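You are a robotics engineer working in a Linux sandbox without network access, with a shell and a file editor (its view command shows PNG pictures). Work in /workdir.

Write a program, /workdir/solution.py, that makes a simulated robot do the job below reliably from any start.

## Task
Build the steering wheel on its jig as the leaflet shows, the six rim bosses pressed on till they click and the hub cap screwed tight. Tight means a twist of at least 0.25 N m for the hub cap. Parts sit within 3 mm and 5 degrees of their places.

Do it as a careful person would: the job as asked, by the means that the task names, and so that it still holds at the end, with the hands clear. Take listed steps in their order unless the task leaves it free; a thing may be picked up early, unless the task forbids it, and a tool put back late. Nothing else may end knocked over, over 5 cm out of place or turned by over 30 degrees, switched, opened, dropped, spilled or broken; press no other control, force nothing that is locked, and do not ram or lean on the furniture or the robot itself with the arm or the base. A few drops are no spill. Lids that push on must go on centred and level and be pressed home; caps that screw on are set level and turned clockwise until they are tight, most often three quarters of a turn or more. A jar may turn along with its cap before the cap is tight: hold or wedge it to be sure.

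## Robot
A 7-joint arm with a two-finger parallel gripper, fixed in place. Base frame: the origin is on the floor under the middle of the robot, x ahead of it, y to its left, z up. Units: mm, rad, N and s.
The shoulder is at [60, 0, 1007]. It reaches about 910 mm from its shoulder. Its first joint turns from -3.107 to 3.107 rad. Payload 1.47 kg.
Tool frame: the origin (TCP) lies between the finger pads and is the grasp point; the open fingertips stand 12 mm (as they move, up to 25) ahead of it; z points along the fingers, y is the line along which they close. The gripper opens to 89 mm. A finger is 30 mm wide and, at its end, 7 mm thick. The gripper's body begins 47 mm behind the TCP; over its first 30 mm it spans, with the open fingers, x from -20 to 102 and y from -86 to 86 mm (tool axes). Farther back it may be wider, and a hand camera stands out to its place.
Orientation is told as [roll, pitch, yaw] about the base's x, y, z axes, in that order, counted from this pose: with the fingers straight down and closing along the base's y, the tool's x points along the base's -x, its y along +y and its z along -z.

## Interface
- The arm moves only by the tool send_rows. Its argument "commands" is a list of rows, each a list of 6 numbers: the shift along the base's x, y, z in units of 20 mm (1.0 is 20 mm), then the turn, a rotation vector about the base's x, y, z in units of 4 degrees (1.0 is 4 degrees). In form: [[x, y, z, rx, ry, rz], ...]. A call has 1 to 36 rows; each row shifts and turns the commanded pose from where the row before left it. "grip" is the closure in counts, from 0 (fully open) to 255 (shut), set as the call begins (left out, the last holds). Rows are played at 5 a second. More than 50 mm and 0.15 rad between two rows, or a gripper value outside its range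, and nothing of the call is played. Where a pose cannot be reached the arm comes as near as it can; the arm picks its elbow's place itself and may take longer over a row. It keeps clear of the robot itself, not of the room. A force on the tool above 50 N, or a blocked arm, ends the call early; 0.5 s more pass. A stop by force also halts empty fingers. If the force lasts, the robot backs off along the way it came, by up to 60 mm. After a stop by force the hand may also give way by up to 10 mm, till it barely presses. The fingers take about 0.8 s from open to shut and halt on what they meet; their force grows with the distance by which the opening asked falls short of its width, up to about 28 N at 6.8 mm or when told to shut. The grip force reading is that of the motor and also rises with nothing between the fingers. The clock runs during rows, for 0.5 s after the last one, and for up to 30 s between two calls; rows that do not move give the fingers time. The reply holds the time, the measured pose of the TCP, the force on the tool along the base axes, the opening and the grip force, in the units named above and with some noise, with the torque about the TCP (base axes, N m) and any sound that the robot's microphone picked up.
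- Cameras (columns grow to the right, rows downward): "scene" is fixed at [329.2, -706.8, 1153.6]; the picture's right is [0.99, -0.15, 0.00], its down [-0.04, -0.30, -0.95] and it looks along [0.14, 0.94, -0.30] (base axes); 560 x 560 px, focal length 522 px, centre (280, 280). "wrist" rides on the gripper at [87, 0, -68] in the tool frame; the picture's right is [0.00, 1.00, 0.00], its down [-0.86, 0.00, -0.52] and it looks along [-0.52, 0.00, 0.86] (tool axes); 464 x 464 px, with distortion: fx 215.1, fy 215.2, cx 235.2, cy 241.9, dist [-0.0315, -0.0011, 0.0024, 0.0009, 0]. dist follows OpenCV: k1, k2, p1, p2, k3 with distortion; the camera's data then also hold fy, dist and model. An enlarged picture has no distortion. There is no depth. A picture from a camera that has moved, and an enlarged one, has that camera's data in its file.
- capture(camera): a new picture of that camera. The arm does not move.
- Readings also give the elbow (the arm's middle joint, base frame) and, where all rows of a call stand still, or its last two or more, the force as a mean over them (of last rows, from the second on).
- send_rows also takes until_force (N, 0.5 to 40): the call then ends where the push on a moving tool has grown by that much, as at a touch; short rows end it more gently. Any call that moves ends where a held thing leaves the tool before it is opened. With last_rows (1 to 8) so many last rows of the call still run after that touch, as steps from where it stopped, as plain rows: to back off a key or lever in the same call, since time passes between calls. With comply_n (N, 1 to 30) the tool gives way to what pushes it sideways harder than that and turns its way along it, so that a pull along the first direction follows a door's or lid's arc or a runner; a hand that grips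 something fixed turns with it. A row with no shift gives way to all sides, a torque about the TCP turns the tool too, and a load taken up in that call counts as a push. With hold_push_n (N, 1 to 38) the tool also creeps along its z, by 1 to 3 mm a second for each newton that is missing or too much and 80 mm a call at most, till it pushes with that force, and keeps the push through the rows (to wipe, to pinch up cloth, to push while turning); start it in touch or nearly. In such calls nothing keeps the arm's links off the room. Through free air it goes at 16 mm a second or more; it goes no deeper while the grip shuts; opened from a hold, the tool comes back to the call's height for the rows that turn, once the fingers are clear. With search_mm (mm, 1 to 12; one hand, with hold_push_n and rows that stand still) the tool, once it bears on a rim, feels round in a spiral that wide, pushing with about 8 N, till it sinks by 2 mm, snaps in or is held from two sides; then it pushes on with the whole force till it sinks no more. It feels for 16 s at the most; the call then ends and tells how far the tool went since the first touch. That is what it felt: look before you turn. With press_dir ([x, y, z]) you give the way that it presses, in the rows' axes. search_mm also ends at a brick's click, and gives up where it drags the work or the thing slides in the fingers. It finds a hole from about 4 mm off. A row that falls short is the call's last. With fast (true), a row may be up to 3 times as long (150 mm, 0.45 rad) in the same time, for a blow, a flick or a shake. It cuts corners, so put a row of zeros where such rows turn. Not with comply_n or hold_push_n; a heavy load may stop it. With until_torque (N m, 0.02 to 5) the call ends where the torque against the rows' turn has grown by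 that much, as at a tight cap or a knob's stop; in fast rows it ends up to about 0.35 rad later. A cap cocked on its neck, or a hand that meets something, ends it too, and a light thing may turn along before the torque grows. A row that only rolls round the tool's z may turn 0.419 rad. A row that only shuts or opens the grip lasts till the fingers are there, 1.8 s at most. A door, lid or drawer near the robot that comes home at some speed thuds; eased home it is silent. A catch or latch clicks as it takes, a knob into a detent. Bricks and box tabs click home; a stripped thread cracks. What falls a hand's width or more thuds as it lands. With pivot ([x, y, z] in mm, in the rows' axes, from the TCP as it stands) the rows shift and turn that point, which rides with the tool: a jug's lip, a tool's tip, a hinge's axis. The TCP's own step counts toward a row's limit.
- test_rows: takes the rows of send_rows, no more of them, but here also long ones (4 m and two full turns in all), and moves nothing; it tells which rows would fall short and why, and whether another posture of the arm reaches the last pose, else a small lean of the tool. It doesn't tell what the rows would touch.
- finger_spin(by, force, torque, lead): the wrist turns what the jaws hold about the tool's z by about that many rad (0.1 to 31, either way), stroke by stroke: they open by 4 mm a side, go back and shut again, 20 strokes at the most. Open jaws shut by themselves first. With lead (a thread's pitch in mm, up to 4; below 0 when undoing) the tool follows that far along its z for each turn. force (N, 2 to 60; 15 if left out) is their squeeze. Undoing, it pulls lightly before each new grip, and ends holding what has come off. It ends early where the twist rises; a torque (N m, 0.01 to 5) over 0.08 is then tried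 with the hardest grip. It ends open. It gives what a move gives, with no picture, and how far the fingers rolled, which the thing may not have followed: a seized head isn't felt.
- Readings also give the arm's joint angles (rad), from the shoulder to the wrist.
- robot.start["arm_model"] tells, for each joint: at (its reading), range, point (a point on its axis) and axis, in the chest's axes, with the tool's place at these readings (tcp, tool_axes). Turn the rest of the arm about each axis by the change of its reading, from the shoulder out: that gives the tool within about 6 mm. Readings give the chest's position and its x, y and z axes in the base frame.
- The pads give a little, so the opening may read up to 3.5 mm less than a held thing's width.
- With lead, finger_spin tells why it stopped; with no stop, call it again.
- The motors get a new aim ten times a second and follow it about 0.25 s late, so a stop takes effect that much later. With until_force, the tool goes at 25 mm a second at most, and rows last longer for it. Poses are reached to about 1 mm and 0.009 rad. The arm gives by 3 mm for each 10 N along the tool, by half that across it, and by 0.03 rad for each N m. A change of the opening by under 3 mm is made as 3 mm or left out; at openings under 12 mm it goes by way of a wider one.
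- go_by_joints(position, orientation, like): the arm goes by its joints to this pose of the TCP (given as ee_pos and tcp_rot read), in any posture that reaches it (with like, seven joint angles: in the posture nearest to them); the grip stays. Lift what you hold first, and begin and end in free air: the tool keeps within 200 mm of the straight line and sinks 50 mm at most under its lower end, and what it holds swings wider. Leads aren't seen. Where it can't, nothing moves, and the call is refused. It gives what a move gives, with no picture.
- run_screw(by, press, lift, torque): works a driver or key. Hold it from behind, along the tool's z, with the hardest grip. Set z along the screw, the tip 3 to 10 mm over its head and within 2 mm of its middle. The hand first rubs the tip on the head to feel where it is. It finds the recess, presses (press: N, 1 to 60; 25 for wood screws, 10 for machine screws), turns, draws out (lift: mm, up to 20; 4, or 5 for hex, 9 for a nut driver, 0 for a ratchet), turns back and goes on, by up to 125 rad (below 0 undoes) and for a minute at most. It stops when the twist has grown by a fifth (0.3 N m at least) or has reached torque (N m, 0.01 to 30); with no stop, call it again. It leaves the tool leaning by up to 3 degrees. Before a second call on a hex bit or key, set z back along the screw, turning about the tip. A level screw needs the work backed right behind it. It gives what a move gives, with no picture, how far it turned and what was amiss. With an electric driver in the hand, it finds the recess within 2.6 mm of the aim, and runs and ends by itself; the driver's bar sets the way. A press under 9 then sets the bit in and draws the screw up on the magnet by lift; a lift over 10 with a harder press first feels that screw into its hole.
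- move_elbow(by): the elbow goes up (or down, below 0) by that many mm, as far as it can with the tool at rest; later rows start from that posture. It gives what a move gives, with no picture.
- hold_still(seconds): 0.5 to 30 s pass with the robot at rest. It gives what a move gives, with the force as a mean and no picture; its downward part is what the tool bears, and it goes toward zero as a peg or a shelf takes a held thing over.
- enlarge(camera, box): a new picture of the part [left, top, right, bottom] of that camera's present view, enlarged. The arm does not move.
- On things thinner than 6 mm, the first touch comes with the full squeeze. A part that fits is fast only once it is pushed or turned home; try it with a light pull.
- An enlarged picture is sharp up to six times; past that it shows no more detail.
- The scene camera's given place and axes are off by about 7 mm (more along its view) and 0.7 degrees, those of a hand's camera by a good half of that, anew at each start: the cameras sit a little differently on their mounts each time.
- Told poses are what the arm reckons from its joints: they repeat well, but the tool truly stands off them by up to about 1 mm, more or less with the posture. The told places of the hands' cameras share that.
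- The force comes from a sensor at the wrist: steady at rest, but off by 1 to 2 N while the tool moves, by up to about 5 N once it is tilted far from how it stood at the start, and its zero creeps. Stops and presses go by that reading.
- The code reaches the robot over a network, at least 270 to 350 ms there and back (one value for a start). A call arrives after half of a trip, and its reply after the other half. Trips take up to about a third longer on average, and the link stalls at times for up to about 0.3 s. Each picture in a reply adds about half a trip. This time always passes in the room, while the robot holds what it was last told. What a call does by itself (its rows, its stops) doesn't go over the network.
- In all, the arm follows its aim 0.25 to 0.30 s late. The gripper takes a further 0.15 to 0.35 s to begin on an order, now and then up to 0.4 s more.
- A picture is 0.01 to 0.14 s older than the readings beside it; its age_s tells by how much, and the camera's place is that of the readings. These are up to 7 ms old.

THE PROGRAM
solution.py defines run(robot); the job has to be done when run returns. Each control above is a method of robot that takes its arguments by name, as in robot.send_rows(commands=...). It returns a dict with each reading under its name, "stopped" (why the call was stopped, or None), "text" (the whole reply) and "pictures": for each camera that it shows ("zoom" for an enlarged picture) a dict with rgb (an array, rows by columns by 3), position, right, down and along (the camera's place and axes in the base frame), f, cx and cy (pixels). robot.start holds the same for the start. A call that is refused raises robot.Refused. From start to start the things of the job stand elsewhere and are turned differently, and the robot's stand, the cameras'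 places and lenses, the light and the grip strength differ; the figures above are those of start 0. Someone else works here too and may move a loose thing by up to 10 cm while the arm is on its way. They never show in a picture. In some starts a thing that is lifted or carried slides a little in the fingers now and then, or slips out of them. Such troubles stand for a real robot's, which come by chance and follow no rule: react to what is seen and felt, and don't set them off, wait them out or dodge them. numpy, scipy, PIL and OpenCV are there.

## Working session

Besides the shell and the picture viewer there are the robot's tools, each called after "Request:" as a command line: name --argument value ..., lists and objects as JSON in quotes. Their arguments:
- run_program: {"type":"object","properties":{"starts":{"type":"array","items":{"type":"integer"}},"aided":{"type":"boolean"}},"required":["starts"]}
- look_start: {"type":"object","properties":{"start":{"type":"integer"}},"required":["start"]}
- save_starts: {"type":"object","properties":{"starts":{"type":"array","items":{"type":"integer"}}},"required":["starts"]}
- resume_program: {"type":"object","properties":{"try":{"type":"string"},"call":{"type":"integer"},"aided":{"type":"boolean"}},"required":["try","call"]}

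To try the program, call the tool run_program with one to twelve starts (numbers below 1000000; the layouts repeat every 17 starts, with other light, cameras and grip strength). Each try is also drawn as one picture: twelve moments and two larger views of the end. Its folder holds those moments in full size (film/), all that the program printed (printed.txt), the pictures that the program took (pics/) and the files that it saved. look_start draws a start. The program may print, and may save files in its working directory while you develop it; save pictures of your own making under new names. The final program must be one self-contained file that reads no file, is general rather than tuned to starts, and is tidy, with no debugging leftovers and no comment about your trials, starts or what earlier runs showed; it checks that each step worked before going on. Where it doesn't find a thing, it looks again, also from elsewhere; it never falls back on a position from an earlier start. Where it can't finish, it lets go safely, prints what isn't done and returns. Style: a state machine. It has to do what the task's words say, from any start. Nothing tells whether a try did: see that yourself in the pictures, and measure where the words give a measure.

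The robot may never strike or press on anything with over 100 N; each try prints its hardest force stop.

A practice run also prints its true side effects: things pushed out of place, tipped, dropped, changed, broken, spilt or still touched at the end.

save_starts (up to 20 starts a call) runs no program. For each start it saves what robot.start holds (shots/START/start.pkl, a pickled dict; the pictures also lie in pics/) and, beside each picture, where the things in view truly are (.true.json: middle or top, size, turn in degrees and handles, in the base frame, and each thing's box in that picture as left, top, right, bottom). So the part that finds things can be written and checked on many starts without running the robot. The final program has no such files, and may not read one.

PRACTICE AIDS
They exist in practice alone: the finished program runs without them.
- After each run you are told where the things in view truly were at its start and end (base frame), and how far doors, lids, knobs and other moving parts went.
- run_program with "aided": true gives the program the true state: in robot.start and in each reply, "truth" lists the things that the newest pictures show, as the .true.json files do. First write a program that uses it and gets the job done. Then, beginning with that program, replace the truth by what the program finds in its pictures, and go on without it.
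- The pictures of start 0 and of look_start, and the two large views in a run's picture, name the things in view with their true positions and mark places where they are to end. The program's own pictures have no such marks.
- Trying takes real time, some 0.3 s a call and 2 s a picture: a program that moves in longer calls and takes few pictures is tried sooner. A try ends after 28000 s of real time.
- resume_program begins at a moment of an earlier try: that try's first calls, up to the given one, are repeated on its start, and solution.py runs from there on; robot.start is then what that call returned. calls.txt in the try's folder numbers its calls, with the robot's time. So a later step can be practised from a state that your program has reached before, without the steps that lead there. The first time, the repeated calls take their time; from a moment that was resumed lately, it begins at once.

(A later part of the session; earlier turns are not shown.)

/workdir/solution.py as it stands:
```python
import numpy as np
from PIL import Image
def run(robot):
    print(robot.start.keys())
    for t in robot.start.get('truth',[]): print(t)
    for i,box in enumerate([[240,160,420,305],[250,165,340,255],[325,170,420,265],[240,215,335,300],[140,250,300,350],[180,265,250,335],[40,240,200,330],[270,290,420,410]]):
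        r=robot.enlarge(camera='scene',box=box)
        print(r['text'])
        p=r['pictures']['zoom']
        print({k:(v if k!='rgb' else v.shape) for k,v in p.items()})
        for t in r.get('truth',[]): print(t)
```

Request:
run_program --starts '[0]' --aided true

```text
start 0: the program ran to its end; ended at 4 s after 8 calls; force stops 0; side effects: none; picture: runs/002_start0/film.png
truly, at the start (base frame, mm): wheel spoke middle [128.0, 434.0, 753.0], turned 108.0 degrees; wheel spoke middle [29.0, 527.0, 753.0], turned -134.0 degrees; wheel spoke middle [-30.0, 705.0, 753.0], turned -33.0 degrees; wheel spoke middle [232.0, 601.0, 753.0], turned -131.0 degrees; wheel spoke middle [174.0, 643.0, 753.0], turned -135.0 degrees; wheel spoke middle [76.0, 789.0, 753.0], turned -178.0 degrees; rim segment middle [582.0, -10.0, 750.0], turned -41.0 degrees; rim segment middle [549.0, 286.0, 750.0], turned 6.0 degrees; rim segment middle [497.0, 58.0, 750.0], turned 87.0 degrees; rim segment middle [574.0, 169.0, 750.0], turned 140.0 degrees; rim segment middle [773.0, 235.0, 750.0], turned -114.0 degrees; rim segment middle [719.0, -83.0, 750.0], turned 135.0 degrees; rim boss middle [596.0, 93.0, 746.0], turned 96.0 degrees; rim boss middle [391.0, 97.0, 746.0], turned 121.0 degrees; rim boss middle [723.0, 115.0, 746.0], turned 141.0 degrees; rim boss middle [634.0, 247.0, 746.0], turned 88.0 degrees
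truly, at the end (base frame, mm): wheel spoke middle [128.0, 434.0, 753.0], turned 108.0 degrees; wheel spoke middle [29.0, 527.0, 753.0], turned -134.0 degrees; wheel spoke middle [-30.0, 705.0, 753.0], turned -33.0 degrees; wheel spoke middle [232.0, 601.0, 753.0], turned -131.0 degrees; wheel spoke middle [174.0, 643.0, 753.0], turned -135.0 degrees; wheel spoke middle [76.0, 789.0, 753.0], turned -178.0 degrees; rim segment middle [582.0, -10.0, 750.0], turned -41.0 degrees; rim segment middle [549.0, 286.0, 750.0], turned 6.0 degrees; rim segment middle [497.0, 58.0, 750.0], turned 87.0 degrees; rim segment middle [574.0, 169.0, 750.0], turned 140.0 degrees; rim segment middle [773.0, 235.0, 750.0], turned -114.0 degrees; rim segment middle [719.0, -83.0, 750.0], turned 135.0 degrees; rim boss middle [596.0, 93.0, 746.0], turned 96.0 degrees; rim boss middle [391.0, 97.0, 746.0], turned 121.0 degrees; rim boss middle [723.0, 115.0, 746.0], turned 141.0 degrees; rim boss middle [634.0, 247.0, 746.0], turned 88.0 degrees
f its own
{'position': array([ 329.2, -706.8, 1153.6]), 'right': array([ 0.9892, -0.1464,  0.    ]), 'down': array([-0.044 , -0.2974, -0.9537]), 'along': array([ 0.1396,  0.9435, -0.3007]), 'f': 1948.3, 'cx': 37.3, 'cy': 18.7, 'age_s': 0.063, 'rgb': (560, 560, 3)}
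{'name': 'wheel spoke', 'centre': [128.0, 434.0, 753.0], 'size': [152.0, 50.0, 26.0], 'yaw': 108.0, 'tilt': 0, 'foot_top_z': [740.0, 766.0]}
{'name': 'wheel spoke', 'centre': [29.0, 527.0, 753.0], 'size': [152.0, 50.0, 26.0], 'yaw': -134.0, 'tilt': 0, 'foot_top_z': [740.0, 766.0]}
{'name': 'wheel spoke', 'centre': [-30.0, 705.0, 753.0], 'size': [152.0, 50.0, 26.0], 'yaw': -33.0, 'tilt': 0, 'foot_top_z': [740.0, 766.0]}
{'name': 'wheel spoke', 'centre': [232.0, 601.0, 753.0], 'size': [152.0, 50.0, 26.0], 'yaw': -131.0, 'tilt': 0, 'foot_top_z': [740.0, 766.0]}
{'name': 'wheel spoke', 'centre': [174.0, 643.0, 753.0], 'size': [152.0, 50.0, 26.0], 'yaw': -135.0, 'tilt': 0, 'foot_top_z': [740.0, 766.0]}
{'name': 'wheel spoke', 'centre': [76.0, 789.0, 753.0], 'size': [152.0, 50.0, 26.0], 'yaw': -178.0, 'tilt': 0, 'foot_top_z': [740.0, 766.0]}
{'name': 'rim segment', 'centre': [582.0, -10.0, 750.0], 'size': [37.0, 108.0, 20.0], 'yaw': -41.0, 'tilt': 0, 'foot_top_z': [740.0, 760.0]}
{'name': 'rim segment', 'centre': [549.0, 286.0, 750.0], 'size': [37.0, 108.0, 20.0], 'yaw': 6.0, 'tilt': 0, 'foot_top_z': [740.0, 760.0]}
{'name': 'rim segment', 'centre': [497.0, 58.0, 750.0], 'size': [37.0, 108.0, 20.0], 'yaw': 87.0, 'tilt': 0, 'foot_top_z': [740.0, 760.0]}
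{'name': 'rim segment', 'centre': [574.0, 169.0, 750.0], 'size': [37.0, 108.0, 20.0], 'yaw': 140.0, 'tilt': 0, 'foot_top_z': [740.0, 760.0]}
{'name': 'rim segment', 'centre': [773.0, 235.0, 750.0], 'size': [37.0, 108.0, 20.0], 'yaw': -114.0, 'tilt': 0, 'foot_top_z': [740.0, 760.0]}
{'name': 'rim segment', 'centre': [719.0, -83.0, 750.0], 'size': [37.0, 108.0, 20.0], 'yaw': 135.0, 'tilt': 0, 'foot_top_z': [740.0, 760.0]}
{'name': 'rim boss', 'centre': [596.0, 93.0, 746.0], 'size': [27.0, 26.0, 12.0], 'yaw': 96.0, 'tilt': 0, 'foot_top_z': [740.0, 752.0]}
{'name': 'rim boss', 'centre': [391.0, 97.0, 746.0], 'size': [27.0, 26.0, 12.0], 'yaw': 121.0, 'tilt': 0, 'foot_top_z': [740.0, 752.0]}
{'name': 'rim boss', 'centre': [723.0, 115.0, 746.0], 'size': [27.0, 26.0, 12.0], 'yaw': 141.0, 'tilt': 0, 'foot_top_z': [740.0, 752.0]}
{'name': 'rim boss', 'centre': [634.0, 247.0, 746.0], 'size': [27.0, 26.0, 12.0], 'yaw': 88.0, 'tilt': 0, 'foot_top_z': [740.0, 752.0]}
```

```bash
cd /workdir; ls -R runs/002_start0; cat runs/002_start0/calls.txt; head -c 1500 runs/002_start0/printed.txt; python3 -c "
from PIL import Image
import glob
f=sorted(glob.glob('runs/002_start0/pics/*zoom*.png'))
print(f)
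W=Image.new('RGB',(560*2,560*2))
for i,s in enumerate(f[:4]):
    W.paste(Image.open(s),(560*(i%2),560*(i//2)))
W.save('/tmp/a.png')
W=Image.new('RGB',(560*2,560*2))
for i,s in enumerate(f[4:]):
    W.paste(Image.open(s),(560*(i%2),560*(i//2)))
W.save('/tmp/b.png')
"
```

```text
runs/002_start0:
calls.txt
film
film.png
pics
printed.txt
solution.py

runs/002_start0/film:
00_0s.png
01_0s.png
02_0s.png
03_0s.png
04_0s.png
05_0s.png
06_4s.png
07_4s.png
08_4s.png
09_4s.png
10_4s.png
11_4s.png

runs/002_start0/pics:
000_scene.json
000_scene.png
000_wrist.json
000_wrist.png
001_zoom.json
001_zoom.png
002_zoom.json
002_zoom.png
003_zoom.json
003_zoom.png
004_zoom.json
004_zoom.png
005_zoom.json
005_zoom.png
006_zoom.json
006_zoom.png
007_zoom.json
007_zoom.png
008_zoom.json
008_zoom.png
1 0.2 s enlarge
2 0.7 s enlarge
3 1.3 s enlarge
4 1.8 s enlarge
5 2.3 s enlarge
6 2.9 s enlarge
7 3.4 s enlarge
8 4.0 s enlarge
dict_keys(['stopped', 'text', 'clock', 'ee_pos', 'tcp_rot', 'wrist_force', 'moment', 'opening', 'finger_force', 'joint angles', 'elbow', 'chest position', 'chest axes', 'truth', 'pictures', 'arm_model'])
{'name': 'wheel spoke', 'centre': [128.0, 434.0, 753.0], 'size': [152.0, 50.0, 26.0], 'yaw': 108.0, 'tilt': 0, 'foot_top_z': [740.0, 766.0]}
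{'name': 'wheel spoke', 'centre': [29.0, 527.0, 753.0], 'size': [152.0, 50.0, 26.0], 'yaw': -134.0, 'tilt': 0, 'foot_top_z': [740.0, 766.0]}
{'name': 'wheel spoke', 'centre': [-30.0, 705.0, 753.0], 'size': [152.0, 50.0, 26.0], 'yaw': -33.0, 'tilt': 0, 'foot_top_z': [740.0, 766.0]}
{'name': 'wheel spoke', 'centre': [232.0, 601.0, 753.0], 'size': [152.0, 50.0, 26.0], 'yaw': -131.0, 'tilt': 0, 'foot_top_z': [740.0, 766.0]}
{'name': 'wheel spoke', 'centre': [174.0, 643.0, 753.0], 'size': [152.0, 50.0, 26.0], 'yaw': -135.0, 'tilt': 0, 'foot_top_z': [740.0, 766.0]}
{'name': 'wheel spoke', 'centre': [76.0, 789.0, 753.0], 'size': [152.0, 50.0, 26.0], 'yaw': -178.0, 'tilt': 0, 'foot_top_z': [740.0, 766.0]}
{'name': 'rim segment', 'centre': [582.0, -10.0, 750.0], 'size': [37.0, 108.0, 20.0], 'yaw': -41.0, 'tilt': 0, 'foot_top_z': [740.0, 760.0]}
{'name': 'rim segment', 'centre': [549.0, 286.0, 750.0], 'size': [37.0, 108.0, 20.0], 'yaw': 6.0, 'tilt': 0, 'foot_top_z': [740.0, 760.0]}
{'name': 'rim segment', 'centre': [497.0, 58.0, 750.0], 'size': [37.0, 108.0, 20.0], 'yaw': 87.0, 'tilt': 0, 'foot_top_z': [740.0, 760.0]}
{'name': 'rim segment', 'cent['runs/002_start0/pics/001_zoom.png', 'runs/002_start0/pics/002_zoom.png', 'runs/002_start0/pics/003_zoom.png', 'runs/002_start0/pics/004_zoom.png', 'runs/002_start0/pics/005_zoom.png', 'runs/002_start0/pics/006_zoom.png', 'runs/002_start0/pics/007_zoom.png', 'runs/002_start0/pics/008_zoom.png']
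```

View /tmp/a.png

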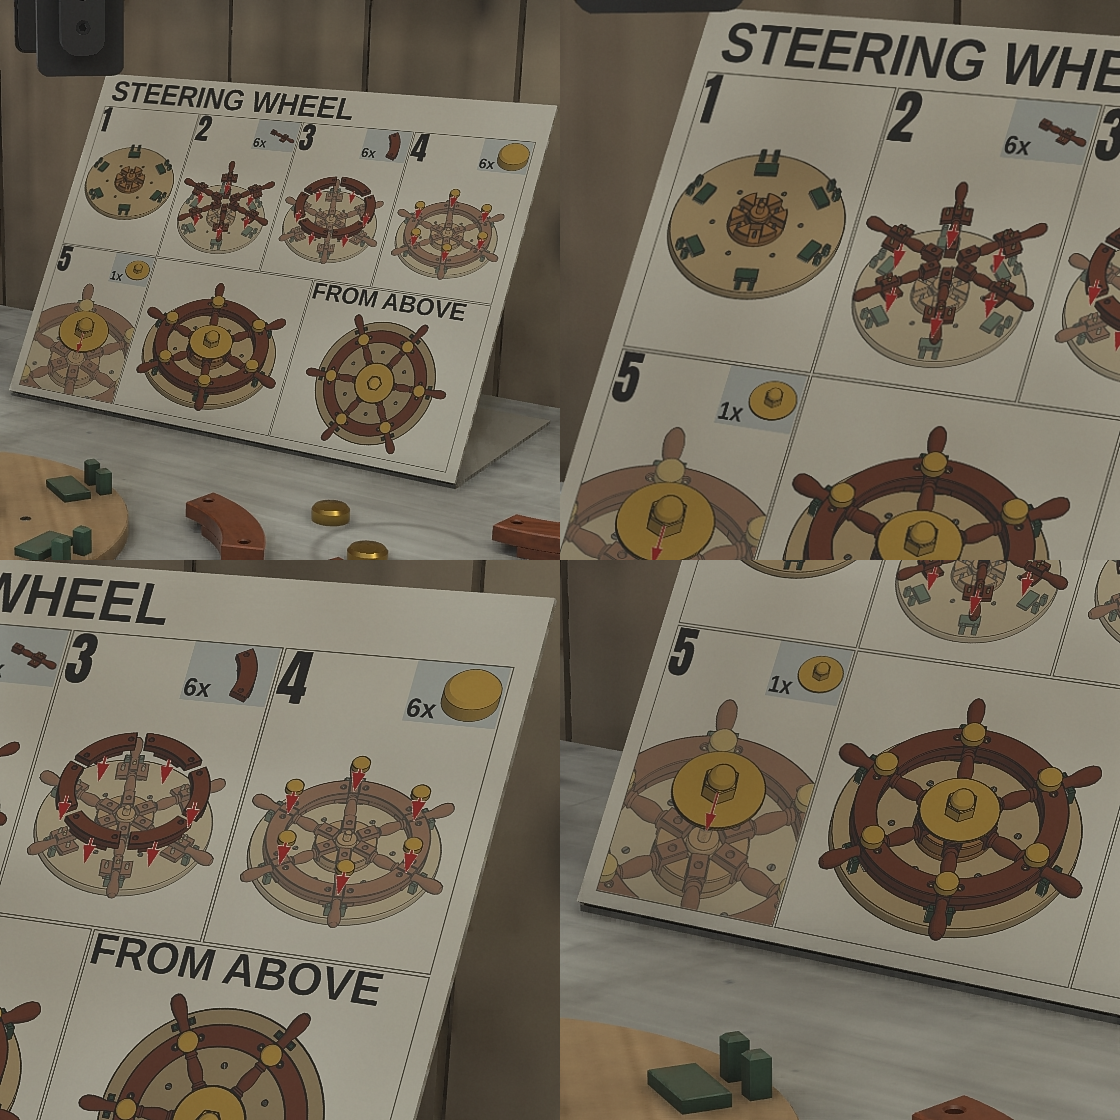

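View /tmp/b.png

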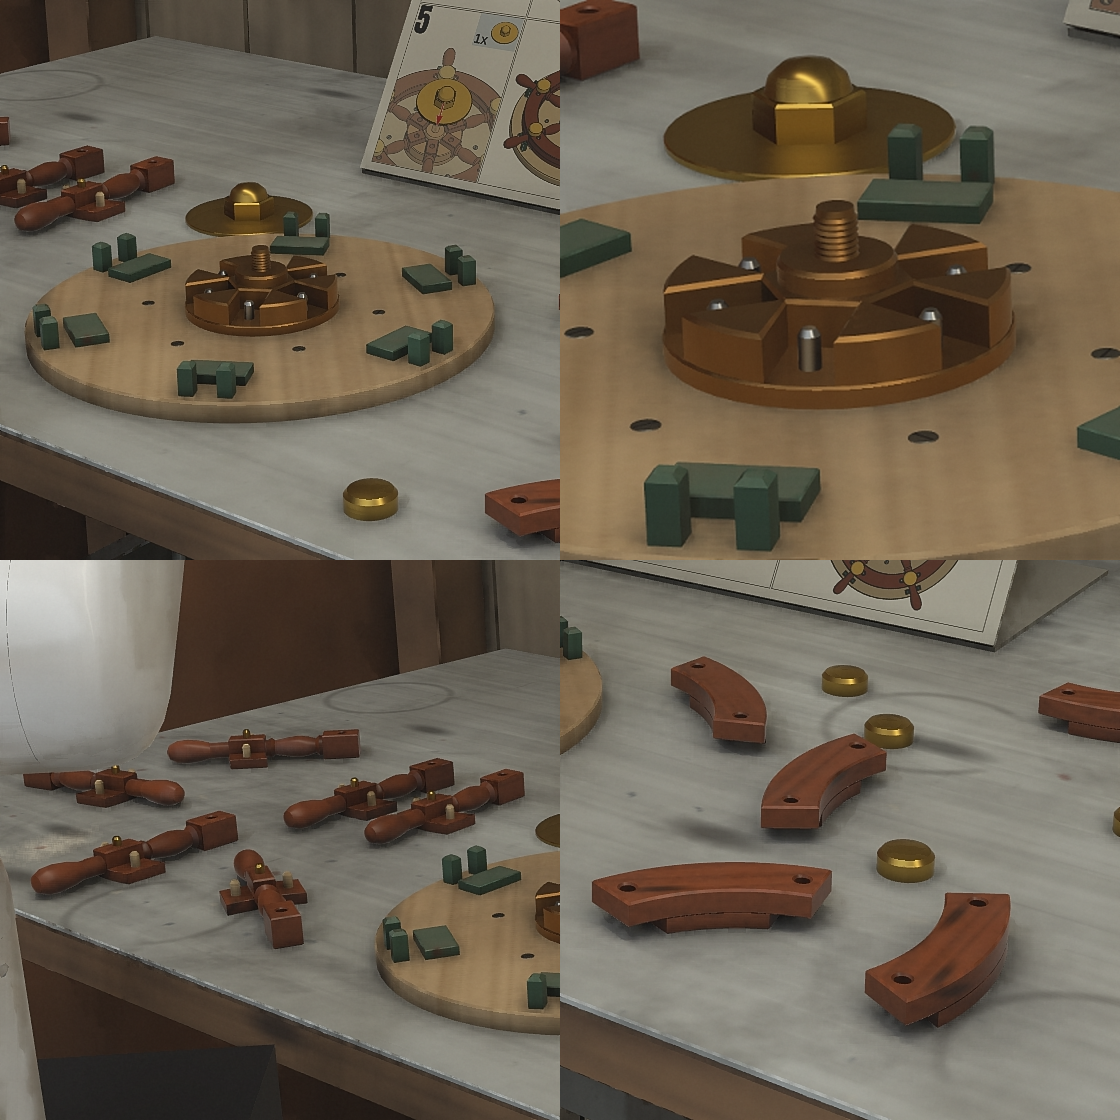

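```bash
mkdir -p /workdir/dev; cd /workdir; cat > dev/lib0.py <<'EOF'
import numpy as np, time, pickle
from scipy.spatial.transform import Rotation as Rot
R0=np.diag([-1.,1.,-1.])
def Rz(a): return Rot.from_euler('z',a).as_matrix()
def pose(r): return np.array(r['ee_pos'],float), Rot.from_euler('xyz',r['tcp_rot']).as_matrix()@R0
class B:
    def __init__(s,robot):
        s.r=robot; s.last=robot.start; s.log=[]
    def call(s,name,**k):
        t=time.time()
        r=getattr(s.r,name)(**k)
        if 'ee_pos' in r: s.last=r
        s.log.append((name,k,r))
        print('##',len(s.log),name,{a:b for a,b in k.items() if a!='commands'},'real %.2f'%(time.time()-t),list(r.get('pictures',{}).keys()))
        print('   ',r['text'].replace('\n',' | '))
        return r
    def move(s,p,R,step=40,astep=0.13,tail=0,**k):
        p0,Ra=pose(s.last)
        d=np.array(p)-p0; w=Rot.from_matrix(R@Ra.T).as_rotvec()
        n=int(max(1,np.ceil(np.linalg.norm(d)/step),np.ceil(np.linalg.norm(w)/astep)))
        rows=[list(map(float,np.r_[d/n/20,np.degrees(w)/n/4]))]*n+[[0.]*6]*tail
        r=s.call('send_rows',commands=rows,**k)
        p1,R1=pose(r)
        print('    err',np.round(p1-p,2),np.round(Rot.from_matrix(R1@R.T).as_rotvec(),4))
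        return r
    def zoom(s,P,half):
        p,R=pose(s.last)
        c=p+R@np.array([87,0,-68.]); ax=np.array([[0,1,0],[-0.8563,0,-0.5165],[-0.5165,0,0.8563]])@R.T
        q=ax@(np.array(P)-c); u=235.2+215.1*q[0]/q[2]; v=241.9+215.1*q[1]/q[2]
        h=max(39,215.1*half/q[2])
        r=s.call('enlarge',camera='wrist',box=[int(u-h),int(v-h),int(u-h)+int(2*h),int(v-h)+int(2*h)])
        print({k:(v if k!='rgb' else v.shape) for k,v in r['pictures']['zoom'].items()})
        return r
EOF
cat dev/lib0.py > solution.py; cat >> solution.py <<'EOF'
def run(robot):
    b=B(robot)
    c=robot.start['pictures']['scene']
    d=c['along']+c['right']*(213-280)/c['f']+c['down']*(311-280)/c['f']
    J=c['position']+d*(752-c['position'][2])/d[2]
    print(J)
    R=Rz(0.8)@R0
    b.move([J[0]+60,J[1]+60,950],R)
    b.call('capture',camera='wrist')
    b.zoom(J,170)
    b.move([J[0]+60,J[1]+60,830],R,tail=2)
    b.zoom(J+[0,0,15],55)
    b.call('test_rows',commands=[[20,0,0,0,0,0]])
    b.call('hold_still',seconds=0.5)
    S=np.array([128,434,753.])
    R=Rz(np.radians(108))@R0
    b.move(S+R@[-87,0,0]+[0,0,100],R)
    b.zoom(S,90)
    b.move(S+R@[-87,0,0]+[0,0,50],R)
    b.zoom(S,85)
    b.move(S+[0,0,50],R)
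    b.zoom(S,85)
    S=np.array([497,58,750.])
    R=Rz(np.radians(0))@R0
    b.move(S+R@[-87,0,0]+[0,0,100],R)
    b.move(S+R@[-87,0,0]+[0,0,50],R)
    b.zoom(S,65)
    pickle.dump(b.log,open('log.pkl','wb'))
EOF
```

```text
(no output)
```

Request:
run_program --starts '[0]' --aided true

```text
start 0: the program crashed; ended at 4 s after 3 calls; force stops 0; side effects: none; picture: runs/003_start0/film.png
truly, at the start (base frame, mm): wheel spoke middle [128.0, 434.0, 753.0], turned 108.0 degrees; wheel spoke middle [29.0, 527.0, 753.0], turned -134.0 degrees; wheel spoke middle [-30.0, 705.0, 753.0], turned -33.0 degrees; wheel spoke middle [232.0, 601.0, 753.0], turned -131.0 degrees; wheel spoke middle [174.0, 643.0, 753.0], turned -135.0 degrees; wheel spoke middle [76.0, 789.0, 753.0], turned -178.0 degrees; rim segment middle [582.0, -10.0, 750.0], turned -41.0 degrees; rim segment middle [549.0, 286.0, 750.0], turned 6.0 degrees; rim segment middle [497.0, 58.0, 750.0], turned 87.0 degrees; rim segment middle [574.0, 169.0, 750.0], turned 140.0 degrees; rim segment middle [773.0, 235.0, 750.0], turned -114.0 degrees; rim segment middle [719.0, -83.0, 750.0], turned 135.0 degrees; rim boss middle [596.0, 93.0, 746.0], turned 96.0 degrees; rim boss middle [391.0, 97.0, 746.0], turned 121.0 degrees; rim boss middle [723.0, 115.0, 746.0], turned 141.0 degrees; rim boss middle [634.0, 247.0, 746.0], turned 88.0 degrees
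truly, at the end (base frame, mm): wheel spoke middle [128.0, 434.0, 753.0], turned 108.0 degrees; wheel spoke middle [29.0, 527.0, 753.0], turned -134.0 degrees; wheel spoke middle [-30.0, 705.0, 753.0], turned -33.0 degrees; wheel spoke middle [232.0, 601.0, 753.0], turned -131.0 degrees; wheel spoke middle [174.0, 643.0, 753.0], turned -135.0 degrees; wheel spoke middle [76.0, 789.0, 753.0], turned -178.0 degrees; rim segment middle [582.0, -10.0, 750.0], turned -41.0 degrees; rim segment middle [549.0, 286.0, 750.0], turned 6.0 degrees; rim segment middle [497.0, 58.0, 750.0], turned 87.0 degrees; rim segment middle [574.0, 169.0, 750.0], turned 140.0 degrees; rim segment middle [773.0, 235.0, 750.0], turned -114.0 degrees; rim segment middle [719.0, -83.0, 750.0], turned 135.0 degrees; rim boss middle [596.0, 93.0, 746.0], turned 96.0 degrees; rim boss middle [391.0, 97.0, 746.0], turned 121.0 degrees; rim boss middle [723.0, 115.0, 746.0], turned 141.0 degrees; rim boss middle [634.0, 247.0, 746.0], turned 88.0 degrees
[340.4336869  354.80638837 752.        ]
## 1 send_rows {} real 2.11 []
    clock: 3.3 | ee_pos: [400.8, 415.4, 949.5] | tcp_rot: [0.0, 0.005, 0.803] | wrist_force: [0.2, 0.2, -0.7] | moment: [-0.03, 0.04, -0.01] | opening: 88.8 | finger_force: 0.1 | joint angles: [-1.203, -1.215, 1.37, 1.693, 1.185, 1.717, 2.52] | elbow: [9.9, 271.0, 1119.0] | joints allow a turn about the tool's z of: [0.524, -6.109] | chest position: [0.0, 0.1, 1007.0] | chest axes: [[1.0, 0.0001, 0.0], [-0.0001, 1.0, 0.0], [0.0, 0.0, 1.0]]
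    err [ 0.37  0.59 -0.5 ] [-0.0036  0.0035  0.003 ]
## 2 capture {'camera': 'wrist'} real 0.87 ['wrist']
    taken
Traceback (most recent call last):
  File "solution.py", line 43, in run
    b.zoom(J,170)
    ~~~~~~^^^^^^^
  File "solution.py", line 31, in zoom
    r=s.call('enlarge',camera='wrist',box=[int(u-h),int(v-h),int(u-h)+int(2*h),int(v-h)+int(2*h)])
  File "solution.py", line 11, in call
    r=getattr(s.r,name)(**k)
Refused: -44 is not a number from 0 to 464
```

```bash
cd /workdir; d=$(ls -d runs/* | tail -1); ls $d $d/pics; cut -c1-700 $d/printed.txt
```

```text
runs/003_start0:
calls.txt
film
film.png
pics
printed.txt
solution.py

runs/003_start0/pics:
000_scene.json
000_scene.png
000_wrist.json
000_wrist.png
002_wrist.json
002_wrist.png
[340.4336869  354.80638837 752.        ]
## 1 send_rows {} real 2.11 []
    clock: 3.3 | ee_pos: [400.8, 415.4, 949.5] | tcp_rot: [0.0, 0.005, 0.803] | wrist_force: [0.2, 0.2, -0.7] | moment: [-0.03, 0.04, -0.01] | opening: 88.8 | finger_force: 0.1 | joint angles: [-1.203, -1.215, 1.37, 1.693, 1.185, 1.717, 2.52] | elbow: [9.9, 271.0, 1119.0] | joints allow a turn about the tool's z of: [0.524, -6.109] | chest position: [0.0, 0.1, 1007.0] | chest axes: [[1.0, 0.0001, 0.0], [-0.0001, 1.0, 0.0], [0.0, 0.0, 1.0]]
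    err [ 0.37  0.59 -0.5 ] [-0.0036  0.0035  0.003 ]
## 2 capture {'camera': 'wrist'} real 0.87 ['wrist']
    taken
Traceback (most recent call last):
  File "solution.py", line 43, in run
    b.zoom(J,170)
    ~~~~~~^^^^^^^
  File "solution.py", line 31, in zoom
    r=s.call('enlarge',camera='wrist',box=[int(u-h),int(v-h),int(u-h)+int(2*h),int(v-h)+int(2*h)])
  File "solution.py", line 11, in call
    r=getattr(s.r,name)(**k)
Refused: -44 is not a number from 0 to 464
```

```bash
cd /workdir; python3 - <<'EOF'
for f in ('dev/lib0.py','solution.py'):
    s=open(f).read()
    s=s.replace("        r=s.call('enlarge'","        h=min(h,231); u=np.clip(u,h,464-h); v=np.clip(v,h,464-h)\n        r=s.call('enlarge'")
    open(f,'w').write(s)
EOF
```

```text
(no output)
```

Request:
run_program --starts '[0]' --aided true

```text
start 0: the program ran to its end; ended at 23 s after 16 calls; force stops 0; side effects: none; picture: runs/004_start0/film.png
truly, at the start (base frame, mm): wheel spoke middle [128.0, 434.0, 753.0], turned 108.0 degrees; wheel spoke middle [29.0, 527.0, 753.0], turned -134.0 degrees; wheel spoke middle [-30.0, 705.0, 753.0], turned -33.0 degrees; wheel spoke middle [232.0, 601.0, 753.0], turned -131.0 degrees; wheel spoke middle [174.0, 643.0, 753.0], turned -135.0 degrees; wheel spoke middle [76.0, 789.0, 753.0], turned -178.0 degrees; rim segment middle [582.0, -10.0, 750.0], turned -41.0 degrees; rim segment middle [549.0, 286.0, 750.0], turned 6.0 degrees; rim segment middle [497.0, 58.0, 750.0], turned 87.0 degrees; rim segment middle [574.0, 169.0, 750.0], turned 140.0 degrees; rim segment middle [773.0, 235.0, 750.0], turned -114.0 degrees; rim segment middle [719.0, -83.0, 750.0], turned 135.0 degrees; rim boss middle [596.0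, 93.0, 746.0], turned 96.0 degrees; rim boss middle [391.0, 97.0, 746.0], turned 121.0 degrees; rim boss middle [723.0, 115.0, 746.0], turned 141.0 degrees; rim boss middle [634.0, 247.0, 746.0], turned 88.0 degrees
truly, at the end (base frame, mm): wheel spoke middle [128.0, 434.0, 753.0], turned 108.0 degrees; wheel spoke middle [29.0, 527.0, 753.0], turned -134.0 degrees; wheel spoke middle [-30.0, 705.0, 753.0], turned -33.0 degrees; wheel spoke middle [232.0, 601.0, 753.0], turned -131.0 degrees; wheel spoke middle [174.0, 643.0, 753.0], turned -135.0 degrees; wheel spoke middle [76.0, 789.0, 753.0], turned -178.0 degrees; rim segment middle [582.0, -10.0, 750.0], turned -41.0 degrees; rim segment middle [549.0, 286.0, 750.0], turned 6.0 degrees; rim segment middle [497.0, 58.0, 750.0], turned 87.0 degrees; rim segment middle [574.0, 169.0, 750.0], turned 140.0 degrees; rim segment middle [773.0, 235.0, 750.0], turned -114.0 degrees; rim segment middle [719.0, -83.0, 750.0], turned 135.0 degrees; rim boss middle [596.0, 93.0, 746.0], turned 96.0 degrees; rim boss middle [391.0, 97.0, 746.0], turned 121.0 degrees; rim boss middle [723.0, 115.0, 746.0], turned 141.0 degrees; rim boss middle [634.0, 247.0, 746.0], turned 88.0 degrees
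ray([-0.2689,  0.8134,  0.5158]), 'along': array([-0.1603,  0.4903, -0.8567]), 'f': 252.4, 'cx': 234.1, 'cy': 316.5, 'age_s': 0.051, 'rgb': (464, 464, 3)}
## 12 send_rows {} real 1.10 []
    clock: 16.2 | ee_pos: [127.0, 433.4, 802.3] | tcp_rot: [-0.002, 0.002, 1.889] | wrist_force: [-0.1, -0.1, -0.9] | moment: [0.02, -0.01, -0.01] | opening: 88.8 | finger_force: 0.1 | joint angles: [-0.958, -0.248, 2.384, 2.347, 0.284, 0.632, 2.464] | elbow: [26.9, 110.1, 1281.9] | joints allow a turn about the tool's z of: [0.698, -5.585] | chest position: [0.0, 0.1, 1007.0] | chest axes: [[1.0, 0.0, 0.0], [0.0, 1.0, 0.0], [0.0, 0.0, 1.0]]
    err [-1.  -0.6 -0.7] [-0.0013 -0.0025  0.004 ]
## 13 enlarge {'camera': 'wrist', 'box': [108, 137, 359, 388]} real 0.71 ['zoom']
    1.80 times; it has an f, cx and cy of its own
{'position': array([154.5, 351.4, 870.5]), 'right': array([-0.9497, -0.3132, -0.0015]), 'down': array([-0.269 ,  0.8135,  0.5155]), 'along': array([-0.1603,  0.49  , -0.8569]), 'f': 388.0, 'cx': 235.6, 'cy': 194.3, 'age_s': 0.038, 'rgb': (464, 464, 3)}
## 14 send_rows {} real 2.49 []
    clock: 20.6 | ee_pos: [585.2, 59.3, 850.5] | tcp_rot: [0.003, -0.001, -0.005] | wrist_force: [0.5, -0.1, -0.4] | moment: [0.02, 0.08, -0.02] | opening: 88.8 | finger_force: 0.1 | joint angles: [-2.107, -0.595, 2.091, 1.932, 0.628, 0.983, 2.836] | elbow: [194.1, 136.9, 1235.2] | joints allow a turn about the tool's z of: [0.349, -6.283] | chest position: [0.0, 0.1, 1007.0] | chest axes: [[1.0, -0.0001, 0.0], [0.0001, 1.0, 0.0], [0.0, 0.0, 1.0]]
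    err [1.2 1.3 0.5] [ 0.003 -0.001 -0.005]
## 15 send_rows {} real 0.98 []
    clock: 21.9 | ee_pos: [584.0, 57.1, 800.2] | tcp_rot: [0.002, -0.002, 0.006] | wrist_force: [0.4, -0.1, -0.6] | moment: [0.03, 0.06, -0.01] | opening: 88.8 | finger_force: 0.2 | joint angles: [-2.159, -0.686, 2.168, 1.96, 0.735, 0.899, 2.756] | elbow: [211.9, 149.0, 1214.9] | joints allow a turn about the tool's z of: [0.524, -6.283] | chest position: [0.0, 0.1, 1007.0] | chest axes: [[1.0, 0.0, 0.0], [0.0, 1.0, 0.0], [0.0, 0.0, 1.0]]
    err [ 0.  -0.9  0.2] [ 0.002 -0.002  0.006]
## 16 enlarge {'camera': 'wrist', 'box': [99, 0, 375, 276]} real 0.91 ['zoom']
    1.56 times; it has an f, cx and cy of its own
{'position': array([498.1,  56.5, 868. ]), 'right': array([-0.0068,  1.    ,  0.0019]), 'down': array([0.8552, 0.0049, 0.5182]), 'along': array([ 0.5182,  0.0051, -0.8553]), 'f': 335.8, 'cx': 229.8, 'cy': 409.4, 'age_s': 0.048, 'rgb': (464, 464, 3)}
```

```bash
cd /workdir; d=$(ls -d runs/* | tail -1); ls $d $d/pics; cut -c1-500 $d/printed.txt | sed 's/| chest.*//'
```

```text
runs/004_start0:
calls.txt
film
film.png
log.pkl
pics
printed.txt
solution.py

runs/004_start0/pics:
000_scene.json
000_scene.png
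000_wrist.json
000_wrist.png
002_wrist.json
002_wrist.png
003_zoom.json
003_zoom.png
006_zoom.json
006_zoom.png
011_zoom.json
011_zoom.png
013_zoom.json
013_zoom.png
015_zoom.json
015_zoom.png
019_zoom.json
019_zoom.png
[340.4336869  354.80638837 752.        ]
## 1 send_rows {} real 2.13 []
    clock: 3.3 | ee_pos: [400.8, 415.4, 949.5] | tcp_rot: [0.0, 0.005, 0.803] | wrist_force: [0.2, 0.2, -0.7] | moment: [-0.03, 0.04, -0.01] | opening: 88.8 | finger_force: 0.1 | joint angles: [-1.203, -1.215, 1.37, 1.693, 1.185, 1.717, 2.52] | elbow: [9.9, 271.0, 1119.0] | joints allow a turn about the tool's z of: [0.524, -6.109] 
    err [ 0.37  0.59 -0.5 ] [-0.0036  0.0035  0.003 ]
## 2 capture {'camera': 'wrist'} real 0.63 ['wrist']
    taken
## 3 enlarge {'camera': 'wrist', 'box': [76, 0, 395, 319]} real 0.74 ['zoom']
    1.34 times; it has an f, cx and cy of its own
{'position': array([ 341.3,  353. , 1017.4]), 'right': array([-0.7194,  0.6947,  0.0024]), 'down': array([0.5963, 0.6157, 0.5152]), 'along': array([ 0.3564,  0.3721, -0.857 ]), 'f': 288.2, 'cx': 232.5, 'cy': 356.3, 'age_s': 0.041, 'rgb': (464, 464, 3)}
## 4 send_rows {} real 1.25 []
    clock: 6.3 | ee_pos: [400.3, 414.1, 829.9] | tcp_rot: [0.0, -0.009, 0.801] | wrist_force: [-0.1, 0.2, 0.0] | mean force: [0.17, 0.31, -0.44] | moment: [-0.03, -0.01, -0.01] | opening: 88.8 | finger_force: 0.1 | joint angles: [-1.159, -1.358, 1.541, 1.852, 1.363, 1.534, 2.471] | elbow: [-6.0, 282.9, 1070.1] | joints allow a turn about the tool's z of: [0.524, -6.109] 
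    err [-0.13 -0.71 -0.1 ] [ 0.0065 -0.0063  0.001 ]
## 5 enlarge {'camera': 'wrist', 'box': [133, 11, 343, 221]} real 1.03 ['zoom']
    2.06 times; it has an f, cx and cy of its own
{'position': array([340.7, 351.4, 897.1]), 'right': array([-0.7193,  0.6947,  0.0008]), 'down': array([0.592 , 0.6123, 0.524 ]), 'along': array([ 0.3636,  0.3773, -0.8517]), 'f': 443.5, 'cx': 226.5, 'cy': 507.1, 'age_s': 0.054, 'rgb': (464, 464, 3)}
## 6 test_rows {} real 0.53 []
    would fall short: row 1 (row 1: the arm is stretched; short by 151.0 mm and 0.0 rad; no clear posture reaches the last pose from here)
## 7 hold_still {'seconds': 0.5} real 0.91 []
    clock: 8.5 | ee_pos: [400.4, 414.1, 830.0] | tcp_rot: [0.0, -0.009, 0.801] | wrist_force: [-0.1, 0.1, 0.0] | mean force: [-0.05, 0.14, -0.03] | moment: [-0.01, -0.01, -0.01] | opening: 88.8 | finger_force: 0.1 | joint angles: [-1.159, -1.358, 1.541, 1.852, 1.363, 1.534, 2.471] | elbow: [-6.0, 282.9, 1070.1] 
## 8 send_rows {} real 2.48 []
    clock: 12.2 | ee_pos: [101.5, 516.6, 853.3] | tcp_rot: [0.0, 0.003, 1.878] | wrist_force: [0.3, -0.3, -0.7] | moment: [0.06, 0.04, -0.01] | opening: 88.8 | finger_force: 0.0 | joint angles: [-0.916, -0.415, 2.344, 1.991, 0.377, 0.892, 2.491] | elbow: [-3.0, 142.9, 1260.1] | joints allow a turn about the tool's z of: [0.0, -5.76] 
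    err [ 0.38 -0.14  0.3 ] [-0.0029 -0.0009 -0.007 ]
## 9 enlarge {'camera': 'wrist', 'box': [100, 0, 367, 267]} real 0.85 ['zoom']
    1.62 times; it has an f, cx and cy of its own
{'position': array([127. , 434.7, 921.9]), 'right': array([-0.9522, -0.3058, -0.0018]), 'down': array([-0.263 ,  0.8159,  0.5149]), 'along': array([-0.1558,  0.4907, -0.8573]), 'f': 347.4, 'cx': 236.0, 'cy': 422.9, 'age_s': 0.027, 'rgb': (464, 464, 3)}
## 10 send_rows {} real 0.89 []
    clock: 14.0 | ee_pos: [100.6, 517.3, 803.2] | tcp_rot: [-0.002, 0.003, 1.887] | wrist_force: [0.1, 0.3, -0.4] | moment: [-0.04, 0.02, -0.02] | opening: 88.8 | finger_force: 0.1 | joint angles: [-1.045, -0.482, 2.501, 2.019, 0.405, 0.77, 2.468] | elbow: [-0.1, 165.0, 1247.0] | joints allow a turn about the tool's z of: [0.0, -5.76] 
    err [-0.52  0.56  0.2 ] [-0.0022 -0.0028  0.002 ]
## 11 enlarge {'camera': 'wrist', 'box': [54, 0, 415, 361]} real 0.72 ['zoom']
    1.17 times; it has an f, cx and cy of its own
{'position': array([127.9, 434.6, 871.3]), 'right': array([-0.9497, -0.3131, -0.0015]), 'down': array([-0.2689,  0.8134,  0.5158]), 'along': array([-0.1603,  0.4903, -0.8567]), 'f': 252.4, 'cx': 234.1, 'cy': 316.5, 'age_s': 0.051, 'rgb': (464, 464, 3)}
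## 12 send_rows {} real 1.10 []
    clock: 16.2 | ee_pos: [127.0, 433.4, 802.3] | tcp_rot: [-0.002, 0.002, 1.889] | wrist_force: [-0.1, -0.1, -0.9] | moment: [0.02, -0.01, -0.01] | opening: 88.8 | finger_force: 0.1 | joint angles: [-0.958, -0.248, 2.384, 2.347, 0.284, 0.632, 2.464] | elbow: [26.9, 110.1, 1281.9] | joints allow a turn about the tool's z of: [0.698, -5.585] 
    err [-1.  -0.6 -0.7] [-0.0013 -0.0025  0.004 ]
## 13 enlarge {'camera': 'wrist', 'box': [108, 137, 359, 388]} real 0.71 ['zoom']
    1.80 times; it has an f, cx and cy of its own
{'position': array([154.5, 351.4, 870.5]), 'right': array([-0.9497, -0.3132, -0.0015]), 'down': array([-0.269 ,  0.8135,  0.5155]), 'along': array([-0.1603,  0.49  , -0.8569]), 'f': 388.0, 'cx': 235.6, 'cy': 194.3, 'age_s': 0.038, 'rgb': (464, 464, 3)}
## 14 send_rows {} real 2.49 []
    clock: 20.6 | ee_pos: [585.2, 59.3, 850.5] | tcp_rot: [0.003, -0.001, -0.005] | wrist_force: [0.5, -0.1, -0.4] | moment: [0.02, 0.08, -0.02] | opening: 88.8 | finger_force: 0.1 | joint angles: [-2.107, -0.595, 2.091, 1.932, 0.628, 0.983, 2.836] | elbow: [194.1, 136.9, 1235.2] | joints allow a turn about the tool's z of: [0.349, -6.283] 
    err [1.2 1.3 0.5] [ 0.003 -0.001 -0.005]
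## 15 send_rows {} real 0.98 []
    clock: 21.9 | ee_pos: [584.0, 57.1, 800.2] | tcp_rot: [0.002, -0.002, 0.006] | wrist_force: [0.4, -0.1, -0.6] | moment: [0.03, 0.06, -0.01] | opening: 88.8 | finger_force: 0.2 | joint angles: [-2.159, -0.686, 2.168, 1.96, 0.735, 0.899, 2.756] | elbow: [211.9, 149.0, 1214.9] | joints allow a turn about the tool's z of: [0.524, -6.283] 
    err [ 0.  -0.9  0.2] [ 0.002 -0.002  0.006]
## 16 enlarge {'camera': 'wrist', 'box': [99, 0, 375, 276]} real 0.91 ['zoom']
    1.56 times; it has an f, cx and cy of its own
{'position': array([498.1,  56.5, 868. ]), 'right': array([-0.0068,  1.    ,  0.0019]), 'down': array([0.8552, 0.0049, 0.5182]), 'along': array([ 0.5182,  0.0051, -0.8553]), 'f': 335.8, 'cx': 229.8, 'cy': 409.4, 'age_s': 0.048, 'rgb': (464, 464, 3)}
```

```bash
cd /workdir; cat > dev/mont.py <<'EOF'
import sys
from PIL import Image
def mont(files,out,cols=3,size=None):
    ims=[Image.open(f).convert('RGB') for f in files]
    s=size or max(i.size[0] for i in ims)
    rows=(len(ims)+cols-1)//cols
    W=Image.new('RGB',(s*cols,s*rows))
    for i,m in enumerate(ims):
        k=s/max(m.size)
        W.paste(m.resize((int(m.size[0]*k),int(m.size[1]*k)),Image.LANCZOS),(s*(i%cols),s*(i//cols)))
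    W.save(out)
if __name__=='__main__':
    mont(sys.argv[4:],sys.argv[1],int(sys.argv[2]),int(sys.argv[3]) or None)
EOF
python3 dev/mont.py /tmp/a.png 3 560 runs/004_start0/pics/*_zoom.png
```

```text
(no output)
```

View /tmp/a.png

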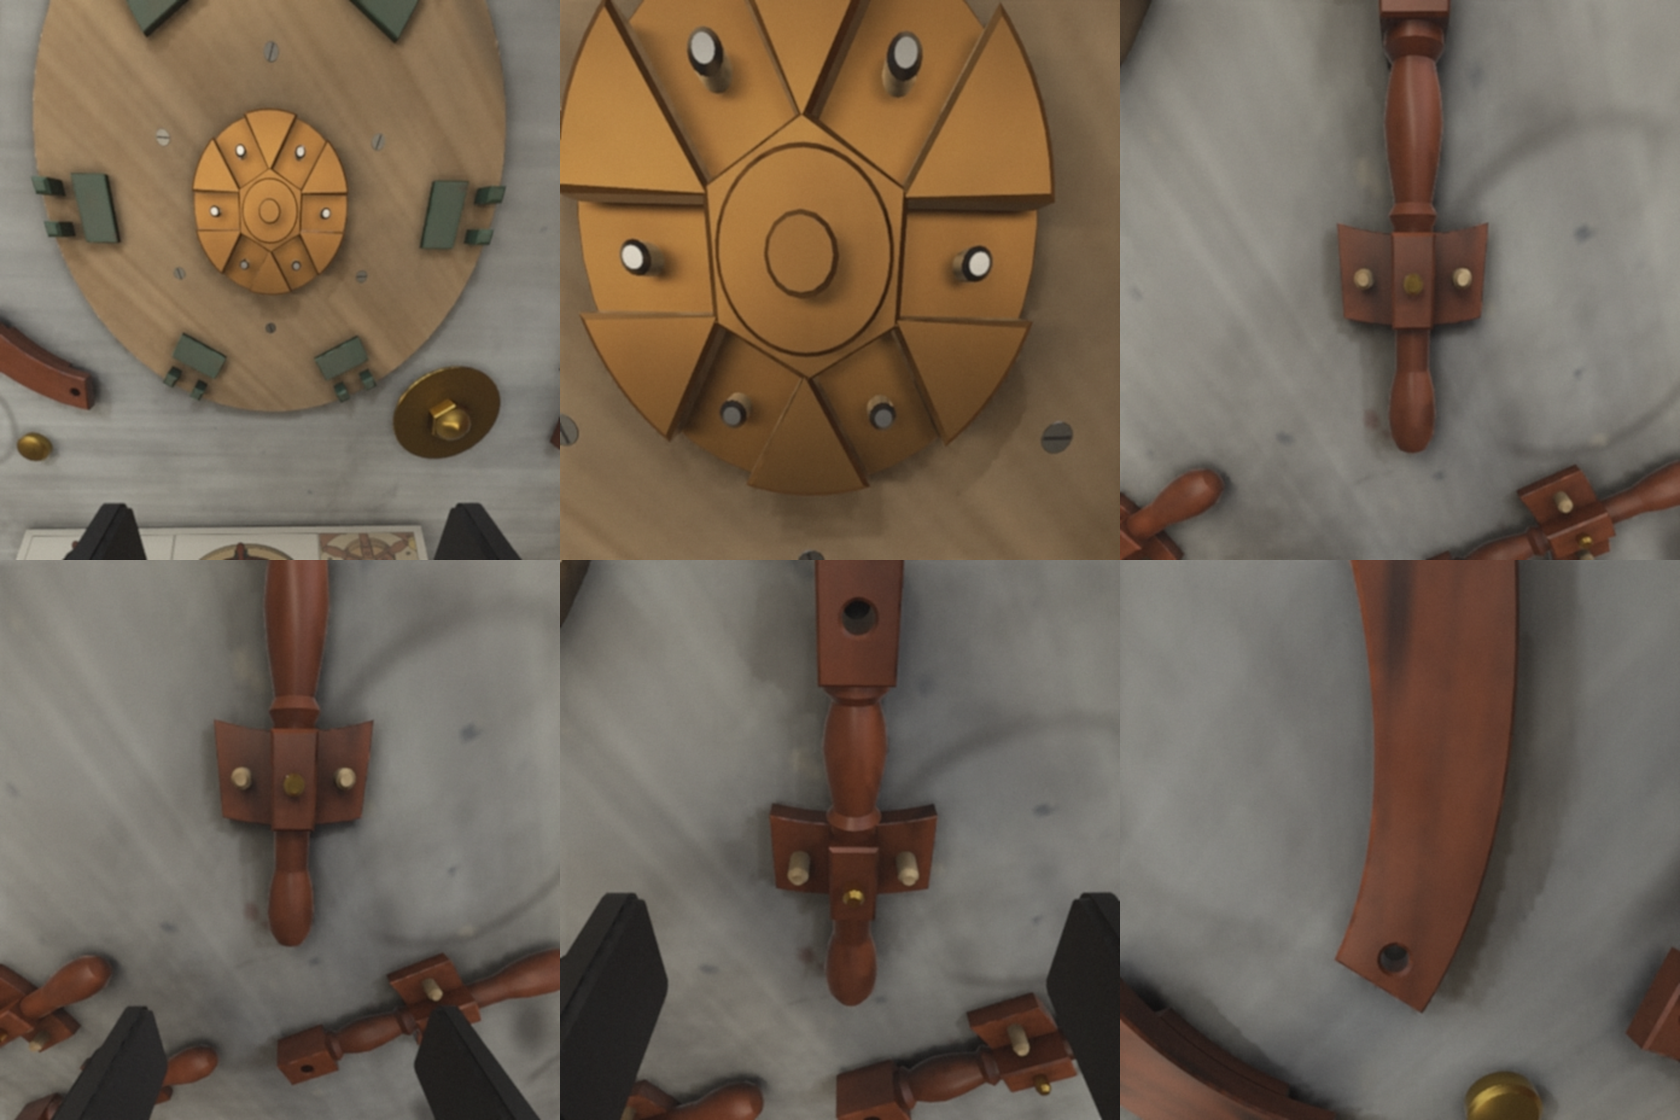

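```bash
cd /workdir; cat > dev/lib0.py <<'EOF'
import numpy as np, time, pickle
from scipy.spatial.transform import Rotation as Rot
np.set_printoptions(suppress=True,precision=3,linewidth=200)
R0=np.diag([-1.,1.,-1.])
def Rz(a): return Rot.from_euler('z',a).as_matrix()
def Ry(a): return Rot.from_euler('y',a).as_matrix()
def Rx(a): return Rot.from_euler('x',a).as_matrix()
def pose(r): return np.array(r['ee_pos'],float), Rot.from_euler('xyz',r['tcp_rot']).as_matrix()@R0
class B:
    def __init__(s,robot):
        s.r=robot; s.last=robot.start; s.log=[]; s.tag=None
    def call(s,name,**k):
        t=time.time()
        r=getattr(s.r,name)(**k)
        if 'ee_pos' in r: s.last=r
        s.log.append((name,k,r,s.tag,{a:s.last[a] for a in ('ee_pos','tcp_rot','opening','joint angles')}))
        if name not in('enlarge','capture'):
            print('##',len(s.log),name,{a:b for a,b in k.items() if a!='commands'},'real %.2f'%(time.time()-t),' | '.join(l for l in r['text'].split('\n') if not l.startswith(('chest','elbow','joints allow'))))
        return r
    def rows(s,d,w=(0,0,0),n=1,tail=0,**k):
        rows=[list(map(float,np.r_[np.array(d)/n/20,np.degrees(w)/n/4]))]*n+[[0.]*6]*tail
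        return s.call('send_rows',commands=rows,**k)
    def move(s,p,R,step=40,astep=0.13,tail=0,**k):
        p0,Ra=pose(s.last)
        d=np.array(p)-p0; w=Rot.from_matrix(R@Ra.T).as_rotvec()
        n=int(max(1,np.ceil(np.linalg.norm(d)/step),np.ceil(np.linalg.norm(w)/astep)))
        r=s.rows(d,w,n,tail,**k)
        p1,R1=pose(r)
        print('    err',np.round(p1-p,2),np.round(Rot.from_matrix(R1@R.T).as_rotvec(),4))
        return r
    def joints(s,p,R):
        az=np.arctan2(p[1],p[0]-60); x=R[:,0]; q7=(az-np.arctan2(x[1],x[0])+np.pi)%(2*np.pi)-np.pi
        return s.call('go_by_joints',position=list(map(float,p)),orientation=list(map(float,Rot.from_matrix(R@R0).as_euler('xyz'))),like=[float(az),0,0,1.9,0,1.2,float(q7)])
    def zoom(s,P,half):
        p,R=pose(s.last)
        c=p+R@np.array([87,0,-68.]); ax=np.array([[0,1,0],[-0.8563,0,-0.5165],[-0.5165,0,0.8563]])@R.T
        q=ax@(np.array(P)-c); u=235.2+215.1*q[0]/q[2]; v=241.9+215.1*q[1]/q[2]
        h=max(39,215.1*half/q[2])
        h=min(h,231); u=np.clip(u,h,464-h); v=np.clip(v,h,464-h)
        r=s.call('enlarge',camera='wrist',box=[int(u-h),int(v-h),int(u-h)+int(2*h),int(v-h)+int(2*h)])
        return r
EOF
cat dev/lib0.py > solution.py; cat >> solution.py <<'EOF'
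def run(robot):
    b=B(robot)
    J=np.array([341,353,752.])
    R=Rz(0.9+np.pi)@R0
    b.joints(np.array([J[0],J[1],900]),R)
    print('zero moves')
    for i in range(2): b.rows([0,0,0])
    print('tiny x')
    for i in range(6): b.rows([0.3,0,0])
    print('tiny y')
    for i in range(4): b.rows([0,-0.5,0])
    print('z')
    for i in range(4): b.rows([0,0,-2])
    for i in range(4): b.rows([0,0,-10],n=2)
    for i in range(4): b.rows([0,0,10],n=2)
    print('yaw')
    for i in range(4): b.rows([0,0,0],[0,0,0.004])
    for g in (50,100,150,200,255,0): b.rows([0,0,0],grip=g); b.zoom(pose(b.last)[0]+[0,0,-10],55)
    b.tag='jig'
    for k,a in enumerate([0,-60,-120,-160,-100,20,80,140,160,100]):
        R=Rz(0.9+np.pi+np.radians(a))@R0
        if k==5: b.move(J+[0,0,110],Rz(0.9+np.pi)@R0)
        if k%2==0:
            b.move(J+R@[20,0,0]+[0,0,90],R)
        else:
            b.move(J+R@[-40,0,0]+[0,0,150],R)
        b.zoom(J+[0,0,20],52)
        b.zoom(J,150)
        b.zoom(J+R@[110,0,0],50)
    pickle.dump(b.log,open('log.pkl','wb'))
EOF
```

```text
(no output)
```

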